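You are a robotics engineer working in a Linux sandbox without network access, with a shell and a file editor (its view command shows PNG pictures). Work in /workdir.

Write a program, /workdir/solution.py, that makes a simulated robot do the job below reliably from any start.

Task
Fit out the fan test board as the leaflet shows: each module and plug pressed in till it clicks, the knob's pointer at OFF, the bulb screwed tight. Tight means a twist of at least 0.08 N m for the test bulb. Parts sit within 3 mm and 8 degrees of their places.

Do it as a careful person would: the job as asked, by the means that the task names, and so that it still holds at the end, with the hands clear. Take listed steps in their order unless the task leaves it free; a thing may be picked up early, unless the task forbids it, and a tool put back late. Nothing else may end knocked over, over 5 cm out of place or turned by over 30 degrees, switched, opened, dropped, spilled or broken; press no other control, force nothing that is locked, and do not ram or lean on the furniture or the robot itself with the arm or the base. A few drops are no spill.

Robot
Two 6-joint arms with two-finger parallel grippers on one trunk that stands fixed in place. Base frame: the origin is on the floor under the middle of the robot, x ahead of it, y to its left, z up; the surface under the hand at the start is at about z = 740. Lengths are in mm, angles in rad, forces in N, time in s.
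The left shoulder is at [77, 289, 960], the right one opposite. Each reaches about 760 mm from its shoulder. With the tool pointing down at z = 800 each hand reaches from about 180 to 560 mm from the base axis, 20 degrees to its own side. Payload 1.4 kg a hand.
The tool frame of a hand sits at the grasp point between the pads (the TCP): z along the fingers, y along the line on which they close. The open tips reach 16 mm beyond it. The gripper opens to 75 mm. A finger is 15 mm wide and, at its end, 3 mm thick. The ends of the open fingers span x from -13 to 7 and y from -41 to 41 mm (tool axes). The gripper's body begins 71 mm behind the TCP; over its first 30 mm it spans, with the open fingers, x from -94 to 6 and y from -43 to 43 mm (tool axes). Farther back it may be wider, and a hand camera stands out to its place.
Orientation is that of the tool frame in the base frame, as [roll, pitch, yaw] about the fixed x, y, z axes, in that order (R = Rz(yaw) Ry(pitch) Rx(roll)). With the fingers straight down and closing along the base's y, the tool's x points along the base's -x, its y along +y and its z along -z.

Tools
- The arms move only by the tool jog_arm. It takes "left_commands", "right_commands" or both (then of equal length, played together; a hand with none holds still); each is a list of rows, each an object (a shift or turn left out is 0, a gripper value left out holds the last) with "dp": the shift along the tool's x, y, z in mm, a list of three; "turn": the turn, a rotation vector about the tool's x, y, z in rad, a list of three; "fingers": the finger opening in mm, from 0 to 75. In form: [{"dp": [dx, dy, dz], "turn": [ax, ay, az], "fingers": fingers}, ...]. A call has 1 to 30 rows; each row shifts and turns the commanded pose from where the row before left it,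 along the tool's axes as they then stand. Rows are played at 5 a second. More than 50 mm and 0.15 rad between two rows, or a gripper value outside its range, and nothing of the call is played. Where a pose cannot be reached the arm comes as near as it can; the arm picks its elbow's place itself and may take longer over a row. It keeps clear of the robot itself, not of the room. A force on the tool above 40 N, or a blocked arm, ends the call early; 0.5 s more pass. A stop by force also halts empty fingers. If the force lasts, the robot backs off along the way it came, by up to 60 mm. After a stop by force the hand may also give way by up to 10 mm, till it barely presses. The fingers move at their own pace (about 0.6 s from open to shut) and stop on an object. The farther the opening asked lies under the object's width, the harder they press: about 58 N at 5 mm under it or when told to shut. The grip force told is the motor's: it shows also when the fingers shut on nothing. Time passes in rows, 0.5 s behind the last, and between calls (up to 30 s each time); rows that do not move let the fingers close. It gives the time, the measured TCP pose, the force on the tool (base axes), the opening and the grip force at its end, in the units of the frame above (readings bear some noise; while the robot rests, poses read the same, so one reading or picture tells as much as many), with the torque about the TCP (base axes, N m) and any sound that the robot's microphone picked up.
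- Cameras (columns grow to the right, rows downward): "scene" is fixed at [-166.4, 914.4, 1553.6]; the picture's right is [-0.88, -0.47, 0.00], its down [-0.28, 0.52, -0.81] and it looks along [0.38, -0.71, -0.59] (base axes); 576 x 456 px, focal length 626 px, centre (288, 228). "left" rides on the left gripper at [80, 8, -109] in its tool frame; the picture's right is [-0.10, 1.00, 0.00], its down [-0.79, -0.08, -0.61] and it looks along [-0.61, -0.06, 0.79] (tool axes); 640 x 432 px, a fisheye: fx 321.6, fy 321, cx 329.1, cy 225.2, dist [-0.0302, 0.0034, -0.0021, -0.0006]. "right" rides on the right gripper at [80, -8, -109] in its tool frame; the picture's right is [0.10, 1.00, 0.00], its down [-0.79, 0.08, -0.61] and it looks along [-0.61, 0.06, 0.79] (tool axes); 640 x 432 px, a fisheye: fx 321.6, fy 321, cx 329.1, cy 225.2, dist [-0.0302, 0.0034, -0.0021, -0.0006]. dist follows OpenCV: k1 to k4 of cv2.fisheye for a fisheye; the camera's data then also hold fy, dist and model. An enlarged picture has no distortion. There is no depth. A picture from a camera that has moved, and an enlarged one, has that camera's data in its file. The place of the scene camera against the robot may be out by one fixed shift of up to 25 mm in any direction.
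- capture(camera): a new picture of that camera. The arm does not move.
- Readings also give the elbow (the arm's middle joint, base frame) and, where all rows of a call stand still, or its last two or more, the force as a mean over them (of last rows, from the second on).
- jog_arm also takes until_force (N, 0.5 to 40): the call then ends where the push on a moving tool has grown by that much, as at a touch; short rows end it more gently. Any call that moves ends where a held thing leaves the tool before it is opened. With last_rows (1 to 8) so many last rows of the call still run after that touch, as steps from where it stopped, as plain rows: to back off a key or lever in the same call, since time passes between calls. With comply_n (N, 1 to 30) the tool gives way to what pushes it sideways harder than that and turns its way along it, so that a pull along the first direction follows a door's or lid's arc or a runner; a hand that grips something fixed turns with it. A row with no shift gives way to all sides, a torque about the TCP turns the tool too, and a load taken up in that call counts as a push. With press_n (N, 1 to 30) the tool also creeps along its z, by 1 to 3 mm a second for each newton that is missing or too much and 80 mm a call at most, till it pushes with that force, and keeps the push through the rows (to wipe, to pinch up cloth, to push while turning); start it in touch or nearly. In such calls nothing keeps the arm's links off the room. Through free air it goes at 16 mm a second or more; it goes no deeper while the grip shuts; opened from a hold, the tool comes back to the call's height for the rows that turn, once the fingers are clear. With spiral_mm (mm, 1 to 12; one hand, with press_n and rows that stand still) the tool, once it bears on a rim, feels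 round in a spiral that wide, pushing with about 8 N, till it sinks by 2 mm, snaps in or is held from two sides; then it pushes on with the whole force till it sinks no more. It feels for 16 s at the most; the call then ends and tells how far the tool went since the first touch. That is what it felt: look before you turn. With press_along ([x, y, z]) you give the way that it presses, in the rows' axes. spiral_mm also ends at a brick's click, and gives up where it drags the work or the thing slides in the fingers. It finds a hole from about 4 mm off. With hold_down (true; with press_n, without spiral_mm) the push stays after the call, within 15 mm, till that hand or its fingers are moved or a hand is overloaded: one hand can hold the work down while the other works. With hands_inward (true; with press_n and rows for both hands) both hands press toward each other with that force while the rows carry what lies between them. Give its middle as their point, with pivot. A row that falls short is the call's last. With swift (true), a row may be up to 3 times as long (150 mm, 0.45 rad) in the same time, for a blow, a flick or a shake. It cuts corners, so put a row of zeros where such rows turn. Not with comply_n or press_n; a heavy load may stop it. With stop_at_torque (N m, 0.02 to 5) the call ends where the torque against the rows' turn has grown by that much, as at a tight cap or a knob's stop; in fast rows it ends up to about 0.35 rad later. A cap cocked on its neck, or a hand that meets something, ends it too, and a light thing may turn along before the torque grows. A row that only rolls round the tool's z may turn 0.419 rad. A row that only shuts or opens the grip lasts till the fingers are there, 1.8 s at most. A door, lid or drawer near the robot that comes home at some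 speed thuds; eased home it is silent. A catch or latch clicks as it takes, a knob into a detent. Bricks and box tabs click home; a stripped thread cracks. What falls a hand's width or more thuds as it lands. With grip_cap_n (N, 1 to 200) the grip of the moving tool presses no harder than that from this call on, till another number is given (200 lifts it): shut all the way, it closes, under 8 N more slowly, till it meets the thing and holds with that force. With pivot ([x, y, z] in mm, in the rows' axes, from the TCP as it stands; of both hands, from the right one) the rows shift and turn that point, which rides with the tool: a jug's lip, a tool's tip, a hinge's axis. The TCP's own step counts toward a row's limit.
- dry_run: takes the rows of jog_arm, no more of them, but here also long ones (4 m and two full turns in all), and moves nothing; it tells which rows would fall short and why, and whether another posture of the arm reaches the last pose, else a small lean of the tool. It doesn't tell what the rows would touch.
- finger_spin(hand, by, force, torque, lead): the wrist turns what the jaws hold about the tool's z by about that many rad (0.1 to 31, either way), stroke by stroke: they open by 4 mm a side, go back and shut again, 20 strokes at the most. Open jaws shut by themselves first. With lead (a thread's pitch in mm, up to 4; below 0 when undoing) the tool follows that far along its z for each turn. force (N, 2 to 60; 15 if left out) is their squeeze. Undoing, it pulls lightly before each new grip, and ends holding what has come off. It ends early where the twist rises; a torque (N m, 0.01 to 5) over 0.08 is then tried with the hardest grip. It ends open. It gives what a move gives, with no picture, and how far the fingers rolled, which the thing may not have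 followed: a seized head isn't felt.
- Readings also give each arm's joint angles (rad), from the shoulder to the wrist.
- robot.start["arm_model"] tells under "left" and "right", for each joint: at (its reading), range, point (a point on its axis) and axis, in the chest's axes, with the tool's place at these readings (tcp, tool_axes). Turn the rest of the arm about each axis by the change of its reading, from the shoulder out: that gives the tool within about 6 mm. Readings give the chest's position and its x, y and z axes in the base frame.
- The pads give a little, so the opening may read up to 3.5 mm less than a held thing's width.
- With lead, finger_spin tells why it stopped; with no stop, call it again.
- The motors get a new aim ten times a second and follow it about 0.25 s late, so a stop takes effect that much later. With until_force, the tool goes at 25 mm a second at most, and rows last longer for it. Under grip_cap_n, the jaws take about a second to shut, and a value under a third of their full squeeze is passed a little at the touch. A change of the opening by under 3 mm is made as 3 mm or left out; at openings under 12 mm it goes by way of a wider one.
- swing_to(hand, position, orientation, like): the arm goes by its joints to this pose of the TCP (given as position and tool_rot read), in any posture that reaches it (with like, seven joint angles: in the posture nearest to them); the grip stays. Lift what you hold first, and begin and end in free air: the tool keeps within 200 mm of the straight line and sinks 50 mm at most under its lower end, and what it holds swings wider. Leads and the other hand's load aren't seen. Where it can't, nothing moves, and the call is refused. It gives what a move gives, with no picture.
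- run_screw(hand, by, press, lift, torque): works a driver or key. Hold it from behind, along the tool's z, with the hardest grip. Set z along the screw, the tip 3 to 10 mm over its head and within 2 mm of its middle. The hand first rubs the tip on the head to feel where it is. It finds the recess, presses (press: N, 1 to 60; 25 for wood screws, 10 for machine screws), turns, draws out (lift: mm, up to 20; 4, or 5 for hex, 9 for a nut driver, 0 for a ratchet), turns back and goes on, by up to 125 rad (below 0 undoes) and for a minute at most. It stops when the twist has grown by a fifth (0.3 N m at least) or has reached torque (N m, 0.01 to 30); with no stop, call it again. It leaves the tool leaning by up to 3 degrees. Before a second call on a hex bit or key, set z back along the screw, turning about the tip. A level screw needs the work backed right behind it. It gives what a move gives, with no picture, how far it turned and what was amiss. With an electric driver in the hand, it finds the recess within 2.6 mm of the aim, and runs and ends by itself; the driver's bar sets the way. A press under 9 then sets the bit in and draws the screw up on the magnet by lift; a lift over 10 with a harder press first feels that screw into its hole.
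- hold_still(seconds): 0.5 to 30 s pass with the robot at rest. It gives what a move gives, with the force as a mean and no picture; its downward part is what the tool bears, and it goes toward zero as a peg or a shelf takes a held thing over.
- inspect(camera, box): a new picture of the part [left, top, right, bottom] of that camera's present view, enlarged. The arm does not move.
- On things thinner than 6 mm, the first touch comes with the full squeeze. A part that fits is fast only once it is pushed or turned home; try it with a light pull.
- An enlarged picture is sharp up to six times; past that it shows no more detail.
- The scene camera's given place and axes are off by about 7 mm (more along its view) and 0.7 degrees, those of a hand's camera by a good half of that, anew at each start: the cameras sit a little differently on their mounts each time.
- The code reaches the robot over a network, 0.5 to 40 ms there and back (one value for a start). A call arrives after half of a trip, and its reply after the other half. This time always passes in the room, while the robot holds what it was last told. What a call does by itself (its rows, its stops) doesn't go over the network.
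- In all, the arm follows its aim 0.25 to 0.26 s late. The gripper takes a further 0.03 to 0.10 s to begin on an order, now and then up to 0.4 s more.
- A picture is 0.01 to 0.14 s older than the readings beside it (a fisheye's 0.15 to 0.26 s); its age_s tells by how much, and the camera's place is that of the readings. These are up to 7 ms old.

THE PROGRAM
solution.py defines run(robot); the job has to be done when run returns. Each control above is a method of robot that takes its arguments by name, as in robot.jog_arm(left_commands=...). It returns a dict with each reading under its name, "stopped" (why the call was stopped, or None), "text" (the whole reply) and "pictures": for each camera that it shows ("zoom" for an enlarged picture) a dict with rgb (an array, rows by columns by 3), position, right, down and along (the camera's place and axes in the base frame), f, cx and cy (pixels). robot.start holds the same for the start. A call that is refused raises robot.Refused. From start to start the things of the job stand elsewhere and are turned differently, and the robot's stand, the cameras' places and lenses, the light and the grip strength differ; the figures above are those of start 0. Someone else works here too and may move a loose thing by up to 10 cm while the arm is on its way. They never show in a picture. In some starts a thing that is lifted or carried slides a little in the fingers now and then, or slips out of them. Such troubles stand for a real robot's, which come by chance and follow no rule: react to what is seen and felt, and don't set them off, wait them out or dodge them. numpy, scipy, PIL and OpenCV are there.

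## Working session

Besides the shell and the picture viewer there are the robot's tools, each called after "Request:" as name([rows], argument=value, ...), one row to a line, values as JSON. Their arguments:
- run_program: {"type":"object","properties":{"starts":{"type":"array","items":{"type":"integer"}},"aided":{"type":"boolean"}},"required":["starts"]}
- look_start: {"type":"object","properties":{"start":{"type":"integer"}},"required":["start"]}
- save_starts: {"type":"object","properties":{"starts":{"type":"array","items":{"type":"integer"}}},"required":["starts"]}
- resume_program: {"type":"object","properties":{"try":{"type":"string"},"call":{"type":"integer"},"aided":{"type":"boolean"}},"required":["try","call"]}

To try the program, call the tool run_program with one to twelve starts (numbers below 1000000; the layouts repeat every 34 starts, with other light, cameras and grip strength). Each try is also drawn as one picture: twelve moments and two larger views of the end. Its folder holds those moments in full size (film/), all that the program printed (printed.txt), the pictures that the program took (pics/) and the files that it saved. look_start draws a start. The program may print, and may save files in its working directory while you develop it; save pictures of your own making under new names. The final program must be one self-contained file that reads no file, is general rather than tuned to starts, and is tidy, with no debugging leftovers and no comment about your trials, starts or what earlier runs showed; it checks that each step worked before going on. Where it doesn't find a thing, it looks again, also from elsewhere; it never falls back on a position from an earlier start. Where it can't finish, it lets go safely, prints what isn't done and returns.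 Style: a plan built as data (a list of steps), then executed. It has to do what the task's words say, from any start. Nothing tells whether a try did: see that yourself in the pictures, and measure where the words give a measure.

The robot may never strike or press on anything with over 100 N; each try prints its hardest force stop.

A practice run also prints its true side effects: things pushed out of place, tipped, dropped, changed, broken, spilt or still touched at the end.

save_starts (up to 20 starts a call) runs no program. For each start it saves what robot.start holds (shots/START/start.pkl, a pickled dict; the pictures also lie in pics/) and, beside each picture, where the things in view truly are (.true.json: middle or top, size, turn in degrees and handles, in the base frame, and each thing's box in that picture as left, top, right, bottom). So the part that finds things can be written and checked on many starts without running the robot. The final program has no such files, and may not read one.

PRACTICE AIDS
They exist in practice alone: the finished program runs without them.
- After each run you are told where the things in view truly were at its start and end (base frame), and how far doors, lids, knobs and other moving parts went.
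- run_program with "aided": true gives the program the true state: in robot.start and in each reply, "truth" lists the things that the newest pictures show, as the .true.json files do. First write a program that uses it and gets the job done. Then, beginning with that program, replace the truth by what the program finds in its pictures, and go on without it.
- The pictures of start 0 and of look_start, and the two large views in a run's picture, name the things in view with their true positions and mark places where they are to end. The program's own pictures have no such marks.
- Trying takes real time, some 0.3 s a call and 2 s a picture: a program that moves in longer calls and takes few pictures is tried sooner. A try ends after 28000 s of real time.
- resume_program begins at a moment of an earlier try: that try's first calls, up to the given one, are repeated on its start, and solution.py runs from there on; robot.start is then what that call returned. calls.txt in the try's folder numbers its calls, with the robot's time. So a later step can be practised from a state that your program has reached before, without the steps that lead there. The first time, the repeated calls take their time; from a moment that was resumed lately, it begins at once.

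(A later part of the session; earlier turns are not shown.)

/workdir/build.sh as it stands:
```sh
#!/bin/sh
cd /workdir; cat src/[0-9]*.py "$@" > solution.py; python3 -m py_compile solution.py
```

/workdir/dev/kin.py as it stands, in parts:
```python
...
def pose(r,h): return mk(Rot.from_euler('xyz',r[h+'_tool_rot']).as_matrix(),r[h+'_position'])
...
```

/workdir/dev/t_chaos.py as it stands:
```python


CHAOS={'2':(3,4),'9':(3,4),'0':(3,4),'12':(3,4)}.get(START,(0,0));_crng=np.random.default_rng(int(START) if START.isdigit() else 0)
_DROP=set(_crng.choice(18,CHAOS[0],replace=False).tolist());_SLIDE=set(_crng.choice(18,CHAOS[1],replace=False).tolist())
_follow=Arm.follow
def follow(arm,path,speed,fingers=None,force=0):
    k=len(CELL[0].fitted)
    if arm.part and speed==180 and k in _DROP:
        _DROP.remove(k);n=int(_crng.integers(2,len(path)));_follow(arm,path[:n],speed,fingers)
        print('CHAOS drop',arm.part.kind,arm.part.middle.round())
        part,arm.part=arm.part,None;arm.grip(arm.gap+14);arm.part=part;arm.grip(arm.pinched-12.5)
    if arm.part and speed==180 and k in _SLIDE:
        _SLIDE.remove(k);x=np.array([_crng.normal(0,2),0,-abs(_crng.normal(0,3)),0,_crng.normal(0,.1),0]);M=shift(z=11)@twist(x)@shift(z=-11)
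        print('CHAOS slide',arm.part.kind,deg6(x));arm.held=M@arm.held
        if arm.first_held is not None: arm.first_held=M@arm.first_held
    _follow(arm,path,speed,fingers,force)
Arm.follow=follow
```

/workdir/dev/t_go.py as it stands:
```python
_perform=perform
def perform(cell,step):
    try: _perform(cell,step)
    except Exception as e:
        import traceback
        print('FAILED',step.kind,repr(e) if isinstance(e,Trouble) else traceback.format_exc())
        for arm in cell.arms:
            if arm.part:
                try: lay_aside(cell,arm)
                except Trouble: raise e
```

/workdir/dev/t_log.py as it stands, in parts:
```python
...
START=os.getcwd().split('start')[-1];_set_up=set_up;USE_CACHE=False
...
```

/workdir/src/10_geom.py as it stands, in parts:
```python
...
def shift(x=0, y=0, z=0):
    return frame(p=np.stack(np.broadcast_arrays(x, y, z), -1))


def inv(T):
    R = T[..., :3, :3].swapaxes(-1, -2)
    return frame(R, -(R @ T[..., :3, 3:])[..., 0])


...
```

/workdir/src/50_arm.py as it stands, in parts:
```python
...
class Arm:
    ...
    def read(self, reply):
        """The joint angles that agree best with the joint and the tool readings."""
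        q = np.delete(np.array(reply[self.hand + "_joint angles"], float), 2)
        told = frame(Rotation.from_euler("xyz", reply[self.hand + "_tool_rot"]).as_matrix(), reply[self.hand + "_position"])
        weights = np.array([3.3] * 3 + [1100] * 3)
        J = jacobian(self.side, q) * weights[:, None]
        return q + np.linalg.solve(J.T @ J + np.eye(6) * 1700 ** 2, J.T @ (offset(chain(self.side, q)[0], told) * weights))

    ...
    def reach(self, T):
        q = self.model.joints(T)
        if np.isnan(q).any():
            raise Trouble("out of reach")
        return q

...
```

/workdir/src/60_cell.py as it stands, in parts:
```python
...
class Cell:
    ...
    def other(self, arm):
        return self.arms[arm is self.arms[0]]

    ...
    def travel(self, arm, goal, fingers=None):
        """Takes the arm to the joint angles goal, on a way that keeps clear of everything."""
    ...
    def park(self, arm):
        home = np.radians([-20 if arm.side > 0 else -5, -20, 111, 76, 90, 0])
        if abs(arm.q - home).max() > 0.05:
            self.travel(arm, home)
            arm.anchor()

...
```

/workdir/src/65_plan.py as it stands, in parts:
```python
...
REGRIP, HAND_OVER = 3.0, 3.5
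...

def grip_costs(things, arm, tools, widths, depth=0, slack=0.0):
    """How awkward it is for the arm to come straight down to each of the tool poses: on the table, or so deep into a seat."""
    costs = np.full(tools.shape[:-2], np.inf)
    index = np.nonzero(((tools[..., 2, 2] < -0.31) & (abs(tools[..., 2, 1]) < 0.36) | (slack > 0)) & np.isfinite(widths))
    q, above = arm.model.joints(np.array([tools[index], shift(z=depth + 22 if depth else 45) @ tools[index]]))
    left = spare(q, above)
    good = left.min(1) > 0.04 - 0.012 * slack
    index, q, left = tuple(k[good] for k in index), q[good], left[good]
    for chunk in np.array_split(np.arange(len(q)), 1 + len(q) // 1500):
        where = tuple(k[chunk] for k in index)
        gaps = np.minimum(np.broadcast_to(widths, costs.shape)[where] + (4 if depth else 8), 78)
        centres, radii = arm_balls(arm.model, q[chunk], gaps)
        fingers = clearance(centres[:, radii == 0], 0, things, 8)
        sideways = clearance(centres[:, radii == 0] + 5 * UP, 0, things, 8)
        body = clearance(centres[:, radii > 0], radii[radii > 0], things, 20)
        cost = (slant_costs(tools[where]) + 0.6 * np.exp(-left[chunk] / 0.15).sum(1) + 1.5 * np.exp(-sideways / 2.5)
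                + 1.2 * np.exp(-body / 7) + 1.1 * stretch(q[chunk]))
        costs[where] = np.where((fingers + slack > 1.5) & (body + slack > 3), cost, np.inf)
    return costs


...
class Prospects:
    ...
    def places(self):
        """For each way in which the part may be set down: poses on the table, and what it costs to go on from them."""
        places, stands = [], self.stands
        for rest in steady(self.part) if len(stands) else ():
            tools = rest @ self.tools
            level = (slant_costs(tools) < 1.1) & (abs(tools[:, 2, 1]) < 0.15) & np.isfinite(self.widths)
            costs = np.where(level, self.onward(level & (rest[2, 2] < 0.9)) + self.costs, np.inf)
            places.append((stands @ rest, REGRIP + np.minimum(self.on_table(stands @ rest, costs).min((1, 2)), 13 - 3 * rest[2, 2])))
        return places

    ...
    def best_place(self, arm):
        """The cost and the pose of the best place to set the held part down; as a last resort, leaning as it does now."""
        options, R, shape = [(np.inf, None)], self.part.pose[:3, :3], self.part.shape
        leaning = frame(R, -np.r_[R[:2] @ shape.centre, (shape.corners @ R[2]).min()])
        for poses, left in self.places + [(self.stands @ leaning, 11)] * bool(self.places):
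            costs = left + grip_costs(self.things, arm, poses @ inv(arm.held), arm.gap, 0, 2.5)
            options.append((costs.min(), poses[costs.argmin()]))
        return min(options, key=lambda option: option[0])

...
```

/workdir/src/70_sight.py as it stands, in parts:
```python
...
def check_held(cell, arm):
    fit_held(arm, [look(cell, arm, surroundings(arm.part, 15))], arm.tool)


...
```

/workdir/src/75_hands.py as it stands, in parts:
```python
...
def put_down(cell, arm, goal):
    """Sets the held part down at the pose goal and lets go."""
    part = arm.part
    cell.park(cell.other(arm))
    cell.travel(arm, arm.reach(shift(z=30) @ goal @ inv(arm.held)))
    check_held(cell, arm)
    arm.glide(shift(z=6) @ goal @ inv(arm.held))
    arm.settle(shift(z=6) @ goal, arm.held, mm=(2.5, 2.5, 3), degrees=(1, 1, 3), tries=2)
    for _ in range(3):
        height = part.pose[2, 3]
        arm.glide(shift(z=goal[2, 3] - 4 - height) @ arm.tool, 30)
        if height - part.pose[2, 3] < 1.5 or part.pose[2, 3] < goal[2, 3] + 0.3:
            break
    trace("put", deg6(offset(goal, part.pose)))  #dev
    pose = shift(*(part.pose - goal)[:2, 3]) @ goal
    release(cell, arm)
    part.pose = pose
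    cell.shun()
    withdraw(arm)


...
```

```bash
cd /workdir; cat > dev/_e.py <<'E'
from dev.ed import *
sub('src/65_plan.py','''def grip_costs(things''','''def guessed_cost(pose):
    """What it may cost to go on from a part that is set down so, if no way on is known yet: the more upright, the less."""
    return 13 - 3 * pose[2, 2]


def grip_costs(things''')
sub('src/65_plan.py','min((1, 2)), 13 - 3 * rest[2, 2])))','min((1, 2)), guessed_cost(rest))))')
sub('src/65_plan.py','[(self.stands @ leaning, 11)] * bool(self.places)','[(self.stands @ leaning, REGRIP + 1 + guessed_cost(R))] * bool(self.places)')
sub('src/75_hands.py','''    """Sets the held part down at the pose goal and lets go."""
    part = arm.part
    cell.park(cell.other(arm))
    cell.travel(arm, arm.reach(shift(z=30) @ goal @ inv(arm.held)))
    check_held(cell, arm)
''','''    """Sets the held part down at the pose goal and lets go; by feel alone if it doesn't show in the fingers."""
    part = arm.part
    cell.park(cell.other(arm))
    cell.travel(arm, arm.reach(shift(z=30) @ goal @ inv(arm.held)))
    with suppress(Trouble):
        check_held(cell, arm)
''')
E
python3 -m dev._e; (N=0 W=260 timeout 560 python3 -m dev.g6 48,22,7,19,26 "capacitor socket" > tmp/g6a.txt 2>&1 &) ; N=4 W=260 timeout 570 python3 -m dev.g6 48,22 > tmp/g6b.txt 2>&1; cat tmp/g6a.txt tmp/g6b.txt
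```

```text
48 capacitor socket [ 0.  0. -1.] OK 8 fetchL7.5[0@-18 w40] put[0.0, 0.0, -1.0] L0.8[29@-138h w40] put[1.0, -0.0, 0.1] L0.6[29@120h w44] put[0.0, 0.0, 1.0] L2.2[29@-60 w74] seat0.5 21s
48 capacitor socket [-0.   1.   0.1] OK 4 L1.7[7@-5 w74] put[-0.0, 1.0, 0.1] L2.1[29@-119h w74] seat1.0 2s
48 capacitor socket [ 1.  -0.   0.1] OK 4 R0.7[44@78h w44] put[0.0, 0.0, 1.0] L2.3[29@-90 w74] seat0.5 2s
22 capacitor socket [ 0.  0. -1.] OK 6 L0.8[29@116h w40] put[1.0, -0.0, 0.1] L0.5[29@-120h w44] put[0.0, 0.0, 1.0] L2.3[37@0 w74] seat0.6 4s
22 capacitor socket [-0.   1.   0.1] OK 4 L0.6[7@114h w70] put[-0.0, 1.0, 0.1] L2.3[37@-59h w74] seat0.7 3s
22 capacitor socket [ 1.  -0.   0.1] OK 4 L0.5[29@96h w44] put[0.0, 0.0, 1.0] L2.3[37@0 w74] seat0.6 3s
7 capacitor socket [ 0.  0. -1.] OK 4 L0.9[29@-106h w70] put[-0.0, 1.0, 0.1] R2.1[22@120h w74] seat1.2 2s
7 capacitor socket [-0.   1.   0.1] OK 2 L2.1[22@62h w74] seat1.2 0s
7 capacitor socket [ 1.  -0.   0.1] OK 6 fetchL7.5[19@-10 w29] put[1.0, -0.0, 0.1] L0.6[37@-90h w44] put[0.0, 0.0, 1.0] L2.3[37@59 w74] seat0.6 13s
19 capacitor socket [ 0.  0. -1.] OK 3 L0.5[0@6 w70] hand[w44] seat0.8 1s
19 capacitor socket [-0.   1.   0.1] OK 3 L0.5[7@173h w70] hand[w44] seat0.8 1s
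19 capacitor socket [ 1.  -0.   0.1] OK 4 L0.2[7@-2 w44] put[1.0, -0.0, 0.1] L0.8[37@59h w44] seat0.7 10s
26 capacitor socket [ 0.  0. -1.] OK 8 fetchL7.5[0@-101 w40] put[0.0, 0.0, -1.0] fetchL7.5[26@26 w42] put[1.0, -0.0, 0.1] L0.2[14@-120h w44] put[0.0, 0.0, 1.0] L2.4[45@-90 w74] seat0.8 26s
26 capacitor socket [-0.   1.   0.1] OK 4 L1.7[7@137h w74] put[-0.0, 1.0, 0.1] L2.3[29@-149h w74] seat1.1 1s
26 capacitor socket [ 1.  -0.   0.1] OK 4 R0.7[29@114h w44] put[0.0, 0.0, 1.0] R2.4[45@59 w74] seat0.9 1s
failed 0 of 15 moves 68
48 capacitor socket [ 0.  0. -1.] OK 8 fetchL7.5[0@-18 w40] put[0.0, 0.0, -1.0] L0.8[29@-138h w40] put[1.0, -0.0, 0.1] L0.6[29@120h w44] put[0.0, 0.0, 1.0] L2.2[29@-60 w74] seat0.5 20s
22 capacitor socket [ 0.  0. -1.] OK 6 L0.8[29@116h w40] put[1.0, -0.0, 0.1] L0.5[29@-120h w44] put[0.0, 0.0, 1.0] L2.3[37@0 w74] seat0.6 2s
22 main switch [ 0.5  0.  -0.9] OK 7 fetchL7.5[0@-37 w40] put[0.5, 0.0, -0.9] fetchL7.5[59@34 w47] put[0.5, 0.0, -0.9] R1.7[29@22 w40] hand[w26] seat0.2 19s
22 pilot lamp [-0.4  0.  -0.9] OK 5 fetchL7.5[0@16 w40] put[-0.4, 0.0, -0.9] R1.2[34@46 w40] hand[w44] seat0.4 9s
Traceback (most recent call last):
  File "/workdir/dev/g6.py", line 44, in <module>
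    t=time.time();ok=trial(k,n,rest,k*100+n*7+r);tot+=1;bad+=not ok;moves+=len(OUT)
                     ~~~~~^^^^^^^^^^^^^^^^^^^^^^
  File "/workdir/dev/g6.py", line 27, in trial
    p=next(p for p in c.parts if p.kind==s.kind and p not in c.fitted);p.pose=seat_of(c,s).pose;c.fitted.append(p)
StopIteration
```

```bash
cd /workdir; cat dev/t_log.py | head -60; cat src/80_start.py
```

```text
import pickle,time,os
np.set_printoptions(precision=1,suppress=True,linewidth=170)
LOG={'shots':[],'calls':[],'notes':[]}
def show6(T): return np.r_[T[:3,3],np.degrees(turn_of(T[:3,:3]))]
def deg6(x): return np.r_[x[:3],np.degrees(x[3:])]
_shoot=Arm.shoot;_note=Arm.note;TAG=[''];NOW=[0];_print=print;TRACE=open('trace.txt','w')
def trace(*a): _print('%4.0f'%NOW[0],*a,file=TRACE,flush=True)
def print(*a): _print('%4.0f'%NOW[0],*a,flush=True);trace('!!!',*a)
def desc(T):
    z=T[:3,2];return '%d@%d%s'%(np.degrees(np.arccos(min(1,-z[2]))),np.degrees(heading(z)) if z[2]>-.999 else np.degrees(heading(-T[:3,0])),'h' if T[2,0]>.05 else '')
def shoot(arm,pts):
    v=_shoot(arm,pts);LOG['shots'].append(dict(hand=arm.hand,q=arm.q,gap=arm.gap,tag=TAG[0],f=v.f,cx=v.middle[0]+.5,cy=v.middle[1]+.5,time=NOW[0],call=len(LOG['calls']),camera=v.camera,white=arm.white,
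        parts=[(t.kind,t.pose) for t in CELL[0].parts] if CELL else [],part=CELL[0].parts.index(arm.part) if arm.part else None));v.shot=LOG['shots'][-1];return v
_move=View.move
def move(v,m): _move(v,m);v.shot['camera']=v.camera
View.move=move
CELL=[];_init=Cell.__init__
def init(c,robot): _init(c,robot);CELL[:]=[c]
Cell.__init__=init
def note(arm,reply,idle=False):
    _note(arm,reply,idle);NOW[0]=reply['time_s']
    if reply.get('heard') and reply['heard']!='snap': trace('HEARD',reply['heard'])
    LOG['calls'].append(dict(hand=arm.hand,tag=TAG[0],cmd=arm.command,q=arm.q,reply={k:v for k,v in reply.items() if k not in('pictures','truth','text')}))
Arm.shoot=shoot;Arm.note=note
START=os.getcwd().split('start')[-1];_set_up=set_up;USE_CACHE=False
def set_up(c):
    f='/workdir/tmp/found%s.pkl'%START
    if USE_CACHE and os.path.exists(f):
        b,R,F,E,W=pickle.load(open(f,'rb'));c.board=b
        for a in c.arms:
            a.model=Calibration(a.side,E[a.hand]);a.anchor()
            if isinstance(W,dict): a.white=W[a.hand]
        c.fixed=furniture(b)+[Thing(n,p,RACKS[n][1]) for n,p in R];c.parts=[Thing(n,p) for n,p in F]
    else:
        _set_up(c)
        pickle.dump((c.board,[(t.kind,t.pose) for t in c.fixed if t.kind in RACKS],[(t.kind,t.pose) for t in c.parts],{a.hand:a.model.errors for a in c.arms},{a.hand:a.white for a in c.arms}),open('found.pkl','wb'))
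    LOG['errors']={a.hand:a.model.errors for a in c.arms};LOG['board']=c.board;LOG['racks']=[(t.kind,t.pose) for t in c.fixed if t.kind in RACKS]
_run=run
def run(robot):
    try: _run(robot)
    finally:
        import resource;c=CELL[0];LOG['errors']={a.hand:a.model.errors for a in c.arms};LOG['board']=c.board
        pickle.dump(LOG,open('log.pkl','wb'));print('cpu %.0f rss %d clicks %d'%(time.process_time(),resource.getrusage(0).ru_maxrss/1000,c.clicks))
# ---------------------------------------------------------------- getting to know the room

ABOVE_ALL = Thing("parts", np.eye(4), block((150, 900), (-900, 900), (700, 820)))
SURVEY = [(side, x, y) for side, rows in ((-1, (-30, -220, -410)), (1, (-70, 130, 320))) for k, y in enumerate(rows)
          for x in (-165, 10, 190)[::1 - 2 * (k % 2)]]


def find_board(view):
    """Fits the board to a view, in which it may lie anywhere on the table."""
    low, step = np.array([250, -350]), 2.5
    uv = view.pixels(at(grid(np.arange(low[0], 850, step), np.arange(low[1], 400, step)), PLATE)).reshape(240, 300, 2)
    top = np.float32(cv2.remap(view.rgb, np.float32(uv), None, cv2.INTER_LINEAR).min(2))
    best = (-np.inf, None)
    for yaw, scale in grid(np.radians(np.arange(-114, -65, 4)), [0.92, 1, 1.08]):
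        template = np.zeros((96, 144), np.float32)
        for corners, value in [(PLATE_OUTLINE, 1)] + [(rect(w - 3.6, 40.4, x, y), 0) for x, y, w in WINDOWS]:
            uv = (corners @ rz(yaw)[:2, :2].T * scale / step + [48, 72])[:, ::-1]
            cv2.fillConvexPoly(template, np.int32(uv * 8), value, shift=3)
        _, value, _, (u, v) = cv2.minMaxLoc(cv2.matchTemplate(top, template - cv2.GaussianBlur(template, (0, 0), 8), cv2.TM_CCORR))
        if value > best[0]:
            best = value, frame(rz(yaw), [*(low + step * np.array([v + 48, u + 72])), PLATE])
    fits = [fit_shape([view], BOARD, best[1] @ shift(*near), stiffness(25, 5), 12) for near in grid([-8, 0, 8], [-8, 0, 8])]
    return fit_shape([view], BOARD, max(fits, key=lambda fit: fit.score).pose, stiffness(25, 5), 2, most=600)


def first_look(cell):
    """Finds the board roughly, from high up."""
    cell.fixed = [BEAM, Thing("all", shift(z=40), ABOVE_ALL.shape), Thing("far", np.eye(4), block((620, 900), (-900, 900), (700, 1050)))]
    for arm in cell.arms:
        arm.anchor()
    for arm in cell.arms:
        cell.park(cell.other(arm))
        cell.travel(arm, arm.reach(pointing([380, 110 * arm.side, 1020], -0.25 * arm.side, 0.45)), 0)
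        fit = find_board(arm.shoot(at(grid([330, 720], [-250, 280]), PLATE)))
        trace("board %.2f" % fit.score, fit.pose[:3, 3].round())  #dev
        if fit.score > 0.5:
            cell.board = frame(rz(heading(fit.pose[:3, 0])), [*fit.pose[:2, 3], PLATE])
            cell.fixed = [Thing(t.kind, t.pose, t.shape, t.pad + 25) for t in furniture(cell.board)[1:] + [ABOVE_ALL]] + [BEAM]
            return
    raise Trouble("the board isn't seen")


def sight_fingers(arm, views):
    """Measures the open fingers in views of their own camera; the list of sightings is empty if they don't show clearly."""
    for view in views:
        view.move(arm.model.mount @ inv(view.camera))
        view.hand = []
    outline = finger_outline(arm.gap)
    fit = max((fit_shape(views, outline, shift(*near), stiffness(5, 0.1), 4) for near in grid(*[[-6, -2, 2, 6]] * 2)), key=lambda fit: fit.score)
    trace("fingers %.2f" % fit.score, fit.pose[:3, 3])  #dev
    return [Sighting(arm.hand, arm.q, inv(arm.model.mount) @ fit.pose, True, stiffness((0.2, 0.15, 0.45), 5))] * (fit.score > 0.55)


def sight_board(cell, arm):
    """Looks at the board in nine postures that differ widely, and takes the camera's white from its plate."""
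    cell.park(cell.other(arm))
    q = np.vstack([cell.outlooks(arm, apply(cell.board, [-x * arm.side, 0, 0]), [270, 340]) for x in (0, 70)])
    q, weights = q[arm.model.tool(q)[:, 2, 2] < -0.7], np.array([2, 1.5, 1, 1.3, 1.5, 0.8])
    todo, views, sightings, colours = [np.argmin(abs(q - q.mean(0)) @ weights)], [], [], []
    while len(todo) < 9:
        todo.append(cdist(q * weights, q[todo] * weights).min(1).argmax())
    while todo:
        with suppress(Trouble):
            cell.travel(arm, q[todo.pop(abs(q[todo] - arm.q).max(1).argmin())], 50)
            view = arm.shoot(np.vstack([apply(cell.board, at(PLATE_OUTLINE * 1.1, 0)), apply(arm.tool, grid([6], [-38, 38], [-12]))]))
            views.append(view)
            fit = find_board(view)
            if fit.score > 0.55:
                sightings.append(Sighting(arm.hand, arm.q, inv(view.camera) @ fit.pose, False, fit.information))
                plate = apply(fit.pose, at(grid(np.arange(-120, 140, 20), [-3, 3]), 0))
                colours += [view.rgb[v, u] for u, v in view.pixels(plate[view.shows(plate)]).astype(int)]
    if len(sightings) < 5:
        raise Trouble(f"the {arm.hand} camera can't make out the board")
    arm.white = np.median(colours, 0) / np.median(colours, 0).mean()
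    return sightings + sight_fingers(arm, views)


def overlook(cell, arm, place, radius=140):
    """A view of the table round a place, from above, in a list that is empty if the arm can't get there."""
    cell.park(cell.other(arm))
    points, distances = at(circle(radius, *place[:2], 12), TABLE + 15), 0.8 * radius + np.array([208, 258])
    return [arm.shoot(points)] if vantage(cell, arm, (points + points.mean(0)) / 2, distances, lambda rays: -0.012 * radius * norm(rays[:, :2])) else []


def survey(cell):
    return [view for side, x, y in SURVEY for view in overlook(cell, cell.arms[side < 0], cell.board[:2, 3] + [x, y])]


def missing(cell):
    return list((Counter(step.kind for step in PLAN) - Counter(part.kind for part in cell.parts)).elements())


def take_stock(cell, views, least):
    """Adds the missing parts that show in the views with at least so much credit: first as they usually lie, then in any way."""
    for usual in (True, False):
        if missing(cell):
            found = find_parts(views, missing(cell), cell.board, cell.fixed + cell.parts, usual, least, cell.ghosts)
            cell.parts += found
            trace("found", len(found), [(t.kind, t.middle.round().tolist()) for t in found if len(found) < 5], "missing", missing(cell))  #dev


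def set_up(cell):
    """Calibrates both arms on the board, and finds the racks and the parts."""
    first_look(cell)
    sightings = [sighting for arm in cell.arms for sighting in sight_board(cell, arm)]
    models, cell.board = calibrate(sightings, cell.board)
    for arm in cell.arms:
        arm.model = models[arm.hand]
    R = np.array([twist_of(inv(cell.board) @ models[s.hand].tool(s.q) @ models[s.hand].mount @ s.seen) for s in sightings if not s.own])  #dev
    trace("own", [(models[s.hand].mount @ s.seen)[:3, 3].round(2).tolist() for s in sightings if s.own])  #dev
    trace(len(sightings), "rms", deg6(R.std(0)), cell.board[:2, 3].round(1), np.degrees(heading(cell.board[:3, 0])).round(1))  #dev
    cell.fixed = furniture(cell.board) + [ABOVE_ALL]
    views = survey(cell)
    cell.fixed = furniture(cell.board) + find_racks(views, cell.board)
    take_stock(cell, views, 0.5)


def search(cell):
    """Looks for the parts whose places aren't known: round where one was last seen, and then all over the table."""
    if cell.last_seen is not None:
        place, cell.last_seen, views = cell.last_seen, None, []
        arms = sorted(cell.arms, key=lambda arm: -arm.side * place[1])
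        for arm, radius, least in zip(arms * 2, (140, 140, 55, 55), (0.54, 0.54, 0.52, 0.5)):
            views += overlook(cell, arm, place, radius)
            take_stock(cell, views, least)
            if not missing(cell):
                return
    take_stock(cell, survey(cell), 0.46)
```

```bash
cd /workdir; cat src/47_find.py
```

```text
# ---------------------------------------------------------------- finding parts in pictures

def level_prior(shape, pose, mm, degrees):
    """Information on a shape's pose whose middle is known to so many mm and degrees along the base's axes."""
    A = adjoint(frame(pose[:3, :3]) @ frame(p=-shape.centre))
    return A.T @ stiffness(mm, degrees) @ A


def lying_prior(kind, pose, mm, degrees):
    """The same for a part, which may also have rolled if it is round."""
    return np.linalg.inv(np.linalg.inv(level_prior(SHAPES[kind], pose, mm, degrees)) + np.diag([0] * 5 + [0.03 * (kind in ROUND)]))


def ridges(view, k):
    """How much of an edge lies near each pixel of a level, for eight directions, with a border of 64 pixels."""
    if k not in view.maps:
        gx, gy = (cv2.Sobel(view.level(k), cv2.CV_32F, *axes, scale=1 / 8) for axes in ((1, 0), (0, 1)))
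        a, b = (gx * gx - gy * gy).sum(2), 2 * (gx * gy).sum(2)
        power = np.hypot(a, b) + 1e-6
        sharp = power / (power + (0.022 * (view.level(k)[..., 0] + 14)) ** 2) * np.sqrt(power / cv2.dilate(power, np.ones((5, 5))))
        maps = []
        for angle in np.arange(8) * np.pi / 4:
            ridge = cv2.dilate(sharp * np.maximum((a * math.cos(angle) + b * math.sin(angle)) / power, 0) ** 2, np.ones((3, 3)))
            maps.append(np.pad(cv2.GaussianBlur(ridge, (0, 0), 0.8) - 0.5 * cv2.blur(ridge, (19, 19)), 64))
        view.maps[k] = np.float16(maps)
    return view.maps[k]


def tints(view):
    """Hue and brightness against the table near by, at half the size."""
    if "tints" not in view.maps:
        rgb = cv2.pyrDown(view.rgb.astype(np.float32)) / view.white + 1
        bright = rgb.mean(2, keepdims=True)
        wood = np.exp(-np.square((rgb / bright - TABLE_HUE) / 0.05).sum(2, keepdims=True)) + 1e-4
        coarse = cv2.GaussianBlur(cv2.resize(np.dstack([bright * wood, wood]), (40, 40), interpolation=cv2.INTER_AREA), (0, 0), 5)
        light = cv2.resize(coarse[..., 0] / coarse[..., 1], rgb.shape[1::-1])
        view.maps["tints"] = np.float32(np.dstack([rgb / bright, np.log(bright[..., 0] / light)]))
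    return view.maps["tints"]


@cache
def core(shape):
    """Points well inside a shape."""
    points = grid(*np.linspace(shape.low, shape.high, 11).T)
    points = points[shape.distance(points) < -3.5]
    return points[np.linspace(0, len(points) - 1, 40).astype(int)]


def colour_match(view, kind, pose):
    """From 0 to 1, how well the picture has the kind's colour where the part would be."""
    uv = np.clip(view.pixels(apply(pose, core(SHAPES[kind]))), 0, view.size - 1).astype(int) // 2
    seen, colour = tints(view)[uv[:, 1], uv[:, 0]], np.array(LOOKS[kind][0])
    hue = colour[:3] - 1
    share = np.clip((seen[:, :3] - 1) @ hue / (hue @ hue), 0.65, 1.4)
    astray = norm(seen[:, :3] - 1 - share[:, None] * hue) / (0.055 + 0.13 * norm(hue))
    lighter = seen[:, 3] - math.log(colour[3])
    dark = np.where(lighter > 0, lighter / (0.22 if colour[3] > 0.85 else 0.4), lighter / (0.3 if colour[3] > 0.85 else 0.9))
    return np.sort(np.exp(-0.5 * (astray ** 2 + dark ** 2)))[16:].mean()


@cache
def outline(shape, direction):
    """A few edge samples that show from a direction."""
    index = shape.seen_from(shape.centre + 350 * unit(np.array(direction, float)))[0]
    total = np.cumsum(shape.weights[index])
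    return index[np.searchsorted(total, (np.arange(64) + 0.5) / 64 * total[-1])]


def slide(view, shape, poses, reach):
    """Shifts each pose, level and by up to reach mm, to where its edges lie best; gives the scores and the poses."""
    middles = apply(poses, shape.centre)
    scale = view.f / norm(middles[0] - view.eye)
    k = int(np.clip(round(math.log2(scale / 0.85)), 0, 3))
    index = np.array([outline(shape, tuple(d)) for d in np.rint(4 * unit(apply(inv(poses), view.eye) - shape.centre)).tolist()])
    uv, ahead = (view.pixels(apply(poses, shape.points[index] + s * shape.tangents[index])) / 2 ** k for s in (0, 1))
    maps = ridges(view, k)
    height, width = maps.shape[1:]
    span = min(int(reach * scale / 2 ** k), 30)
    offsets = grid(*[np.arange(-span, span + 1, 2)] * 2).astype(int)
    cells = np.clip(np.rint(uv) + 64, 31, [width - 32, height - 32]).astype(int)
    slants = (np.rint(heading(ahead - uv) / (np.pi / 8)).astype(int) + 4) % 8
    scores = maps.take(((slants * height + cells[..., 1]) * width + cells[..., 0])[..., None] + offsets @ [1, width]).mean(1, dtype=np.float32)
    moved = view.ground(view.pixels(middles) + offsets[scores.argmax(1)] * 2 ** k, middles[:, 2:])
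    return scores.max(1), frame(p=moved - middles) @ poses


def guesses(view, kind, lies, uv, floor):
    """For each way in which a part may lie, how well it explains what shows round a pixel, the kind and the pose."""
    found, shape = [], SHAPES[kind]
    for rest in lies:
        upright = abs(rest[2, 2]) > 0.99
        count = 1 if upright and not LOOKS[kind][1] else 26 // (LOOKS[kind][1] if upright else 1)
        place = view.ground(uv, floor + apply(rest, shape.centre)[2]) * [1, 1, 0] + floor * UP
        scores, poses = slide(view, shape, frame(rz(np.arange(count) * np.pi / 13), place) @ rest, 0.8 * shape.radius + 3)
        pose = poses[scores.argmax()]
        found.append((scores.max() * (0.25 + colour_match(view, kind, pose)), kind, pose))
    return found


def credit(view, kind, fit):
    """From 0 to 1, how far a fit is to be believed."""
    return fit.score * (0.35 + 0.65 * colour_match(view, kind, fit.pose)) * min(1, fit.shown + 0.35) * (SHAPES[kind].radius / 30) ** 0.15


def recognise(view, kinds, uv, floor=TABLE, usual=True):
    """The credit, kind and fit of the part that shows round a pixel, lying in a usual way or in any."""
    ranked, best = [], (0, None, None)
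    for kind in kinds:
        found = guesses(view, kind, rests(kind)[:1 + (kind in ("bulb", "capacitor", "fuse carrier")) if usual else None], uv, floor)
        if not usual and max(guess[0] for guess in found) > 0.24:
            found = guesses(view, kind, rests(kind, True), uv, floor)
        ranked += found
    ranked.sort(key=lambda guess: -guess[0])
    for rank, kind, pose in ranked[:4 if usual else 9]:
        if rank > max(0.2 if usual else 0.27, 0.62 * ranked[0][0]):
            prior = lying_prior(kind, pose, (5, 5, 1.5 if usual else 8), (4, 4, 12) if usual else 12)
            fit = fit_shape([view], SHAPES[kind], pose, prior, 4.5, most=120)
            best = max(best, (credit(view, kind, fit), kind, fit), key=lambda entry: entry[0])
    return best


def best_turn(views, kind, pose, prior, but=None, margin=0.0):
    """The best fit among the turns of a part about its own axis that look nearly alike; another turn has to win by margin."""
    count = {"knob": 12, "capacitor": 6, "bulb": 1}.get(kind, 2 if LOOKS[kind][1] == 1 else 1)
    turns = frame(rz(np.arange(count) * 2 * np.pi / max(LOOKS[kind][1], 1) / count))
    fits = [fit_shape(views, SHAPES[kind], pose @ T, adjoint(T).T @ prior @ adjoint(T), 2.5, but=but) for T in turns]
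    return max(fits, key=lambda fit: fit.score + margin * (fit is fits[0]))


def best_lie(view, kind, pose, reach, but=None):
    """The fit of a part that lies about at pose: flat on the table, unless it clearly doesn't, and neither sunk into it nor afloat."""
    def merit(fit, bonus):
        corners = apply(fit.pose, shape.corners)
        height = corners[:, 2].min() - TABLE
        gap = min(height, clearance(corners, 0, [thing for thing, _ in view.covers]))
        return fit.score + bonus - 0.06 * max(-3 - height, gap - 3, 0)

    shape, options = SHAPES[kind], [(pose, (4, 4, 3), (4, 4, 10), 0)]
    for rest in rests(kind):
        up = max(likenesses(kind) @ rest[2, :3] @ pose[:3, :3].T, key=lambda up: up[2])
        if up[2] > 0.82:
            R = turn(unit(np.cross(up, UP)) * math.acos(min(up[2], 1))) @ pose[:3, :3]
            place = view.ground(view.pixels(apply(pose, shape.centre)), TABLE + apply(rest, shape.centre)[2])
            flat = stood(shape, R, [*place[:2], TABLE])
            options += [(flat, (5, 5, 1.2), (0.6, 0.6, 10), 0.15), (flat, (5, 5, 0.1), (0.3, 0.3, 10), 0.11)]
    fits = [fit_shape([view], shape, start, lying_prior(kind, start, mm, degrees), reach, but=but) for start, mm, degrees, _ in options]
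    fit, (_, mm, degrees, _) = max(zip(fits, options), key=lambda pair: merit(pair[0], pair[1][3]))
    return best_turn([view], kind, fit.pose, lying_prior(kind, fit.pose, mm, degrees), but)


def second_look(views, first, kind, fit):
    """The credit and the pose of a part, fitted in the view first, in the views that show it best from another side."""
    shape, again = SHAPES[kind], []
    middle = apply(fit.pose, shape.centre)
    ray = unit(middle - first.eye)
    worth = np.array([view.edges(shape, fit.pose, 40)[1] * min(norm(np.cross(ray, unit(middle - view.eye))), 0.25) for view in views])
    prior = np.linalg.inv(np.linalg.inv(fit.information + stiffness(8, 8)) + np.linalg.inv(level_prior(shape, fit.pose, 1.5, 1.5)))
    for k in np.argsort(-worth)[:min(2, (worth > 0.12).sum())]:
        fits = [fit_shape([views[k]], shape, frame(p=depth * ray) @ fit.pose, prior, 4, most=120) for depth in (-7, 0, 7)]
        again += [(credit(views[k], kind, other), other.pose) for other in fits]
    return max(again, key=lambda entry: entry[0], default=(credit(first, kind, fit) - 0.1, fit.pose))


def paint(mask, view, shape, pose):
    corners = apply(pose, shape.corners)
    if len(corners) <= 8:
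        corners = np.linspace(corners[:, None], corners, 12).reshape(-1, 3)
    corners = corners[apply(inv(view.camera), corners)[:, 2] > 15]
    if len(corners) > 2:
        cv2.fillConvexPoly(mask, cv2.convexHull(np.int32(view.pixels(corners) / 2)), 1)


def spots(view, explained):
    """Pixels round which there are edges that none of the explained things account for."""
    mask = np.zeros(view.level(1).shape[:2], np.uint8)
    for thing in explained:
        paint(mask, view, thing.shape, thing.pose)
    edges = np.maximum(np.float32(ridges(view, 1)[:, 64:-64, 64:-64]).max(0) - 0.3, 0) * (1 - cv2.dilate(mask, np.ones((7, 7))))
    size = view.f / (view.eye[2] - TABLE) / 2
    density = cv2.GaussianBlur(edges, (0, 0), 11 * size)
    peaks = (density == cv2.dilate(density, np.ones((int(16 * size) | 1,) * 2))) & (density > 0.025)
    return np.argwhere(peaks)[:, ::-1] * 2.0


def seeds(views, board, explained):
    """Views with pixels round which a part may show; those that are seen most squarely come first."""
    found = []
    for view in views:
        for uv in spots(view, [t for t, _ in view.hand] + explained):
            place = view.ground(uv, TABLE + 15)
            if on_table(board, place, 10):
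                found.append((unit(view.eye - place)[2] * min(1, np.minimum(uv, view.size - uv).min() / 70), view, uv))
    return [seed[1:] for seed in sorted(found, key=lambda seed: -seed[0])]


def find_parts(views, wanted, board, known, usual, least, ghosts=()):
    """Looks in the views for the wanted kinds, among all that the known things don't account for. Ghosts are places that have misled before."""
    def judge(view, uv):
        aboard = not usual and BOARD_BOX.distance(apply(inv(board), view.ground(uv[None], PLATE)))[0] < 25
        floors = [TABLE, PLATE - 8, PLATE + 8] if aboard else [TABLE]
        merit, kind, fit = max((recognise(view, sorted(set(wanted)), uv, floor, usual) for floor in floors), key=lambda entry: entry[0])
        if merit < 0.42:
            return 0, None
        support, pose = (merit, fit.pose) if usual and merit > 0.62 else second_look(views, view, kind, fit)
        fit = best_lie(view, kind, pose, 3)
        part = Thing(kind, fit.pose)
        hollow = [*RACKS, "beam"] + ["board"] * int(part.middle[2] > PLATE - 4)
        free = clearance(apply(part.pose, core(part.shape)), 0, [t for t in known + found if t.kind not in hollow]) > -3
        borne = on_table(board, part.middle, -3) and clearance(apply(part.pose, part.shape.corners), 0, known + found) < 9
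        merit = (credit(view, kind, fit) + support) / 2 - 0.06 * sum(norm(part.middle - ghost) < 20 for ghost in ghosts)
        trace("  seen", kind, "%.2f %.2f" % (merit, support), part.middle.round(), fit.pose[2, 2].round(2), free, borne) if 0.45 < merit < 0.62 or merit > 0.45 and not (free and borne) else 0  #dev
        return merit * free * borne, part

    found, wanted, results = [], list(wanted), {}
    solid = [t for t in known if t.kind not in ("table", "wall", "beam")]
    for view in views:
        view.covers = [(t, -1.0) for t in solid]
    places = seeds(views, board, [t for t in solid if t.kind not in RACKS and (usual or t.kind != "board")])
    for enough in np.arange(0.62, least - 0.001, -0.04):
        for n, (view, uv) in enumerate(places):
            if wanted and unhidden(view.ground(uv[None], TABLE), view.eye, [(t, 3) for t in found])[0]:
                if n not in results or results[n][0] > enough or results[n][1] and results[n][1].kind not in wanted:
                    results[n] = judge(view, uv)
                if results[n][0] > enough:
                    found.append(results[n][1])
                    wanted.remove(found[-1].kind)
                    for other in views:
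                        other.covers.append((found[-1], 0.5))
    return found


def find_racks(views, board):
    """The two racks to the right of the board."""
    racks = []
    for kind, (place, shape) in RACKS.items():
        guess = board @ shift(*place, TABLE - PLATE)
        fits = []
        for view in sorted(views, key=lambda view: -view.edges(shape, guess, 40)[1] - unit(view.eye - guess[:3, 3])[2])[:3]:
            scores, poses = slide(view, shape, guess @ frame(rz(np.radians(np.arange(-9, 10, 1.5)))), 30)
            pose = poses[scores.argmax()]
            fits.append(fit_shape([view], shape, pose, stiffness((5, 5, 0.7), (0.5, 0.5, 3)), 4))
        fit = max(fits, key=lambda fit: fit.score * fit.shown)
        racks.append(Thing(kind, fit.pose, shape) if fit.score > 0.45 else Thing(kind, guess, shape, 15))
    return racks
```

```bash
cd /workdir; python3 - <<'E'
s=open('dev/t_chaos.py').read()
s=s.replace("CHAOS={'2':(3,4),'9':(3,4),'0':(3,4),'12':(3,4)}.get(START,(0,0))","CHAOS=(4,2)")
s=s.replace("_DROP=set(_crng.choice(18,CHAOS[0],replace=False).tolist());","_DROP=set(_crng.choice(18,CHAOS[0],replace=False).tolist())|{1};")
open('dev/t_chaos.py','w').write(s)
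E
cat dev/t_chaos.py | head -4; ./build.sh dev/t_log.py dev/t_go.py dev/t_chaos.py
```

```text
CHAOS=(4,2);_crng=np.random.default_rng(int(START) if START.isdigit() else 0)
_DROP=set(_crng.choice(18,CHAOS[0],replace=False).tolist())|{1};_SLIDE=set(_crng.choice(18,CHAOS[1],replace=False).tolist())
```

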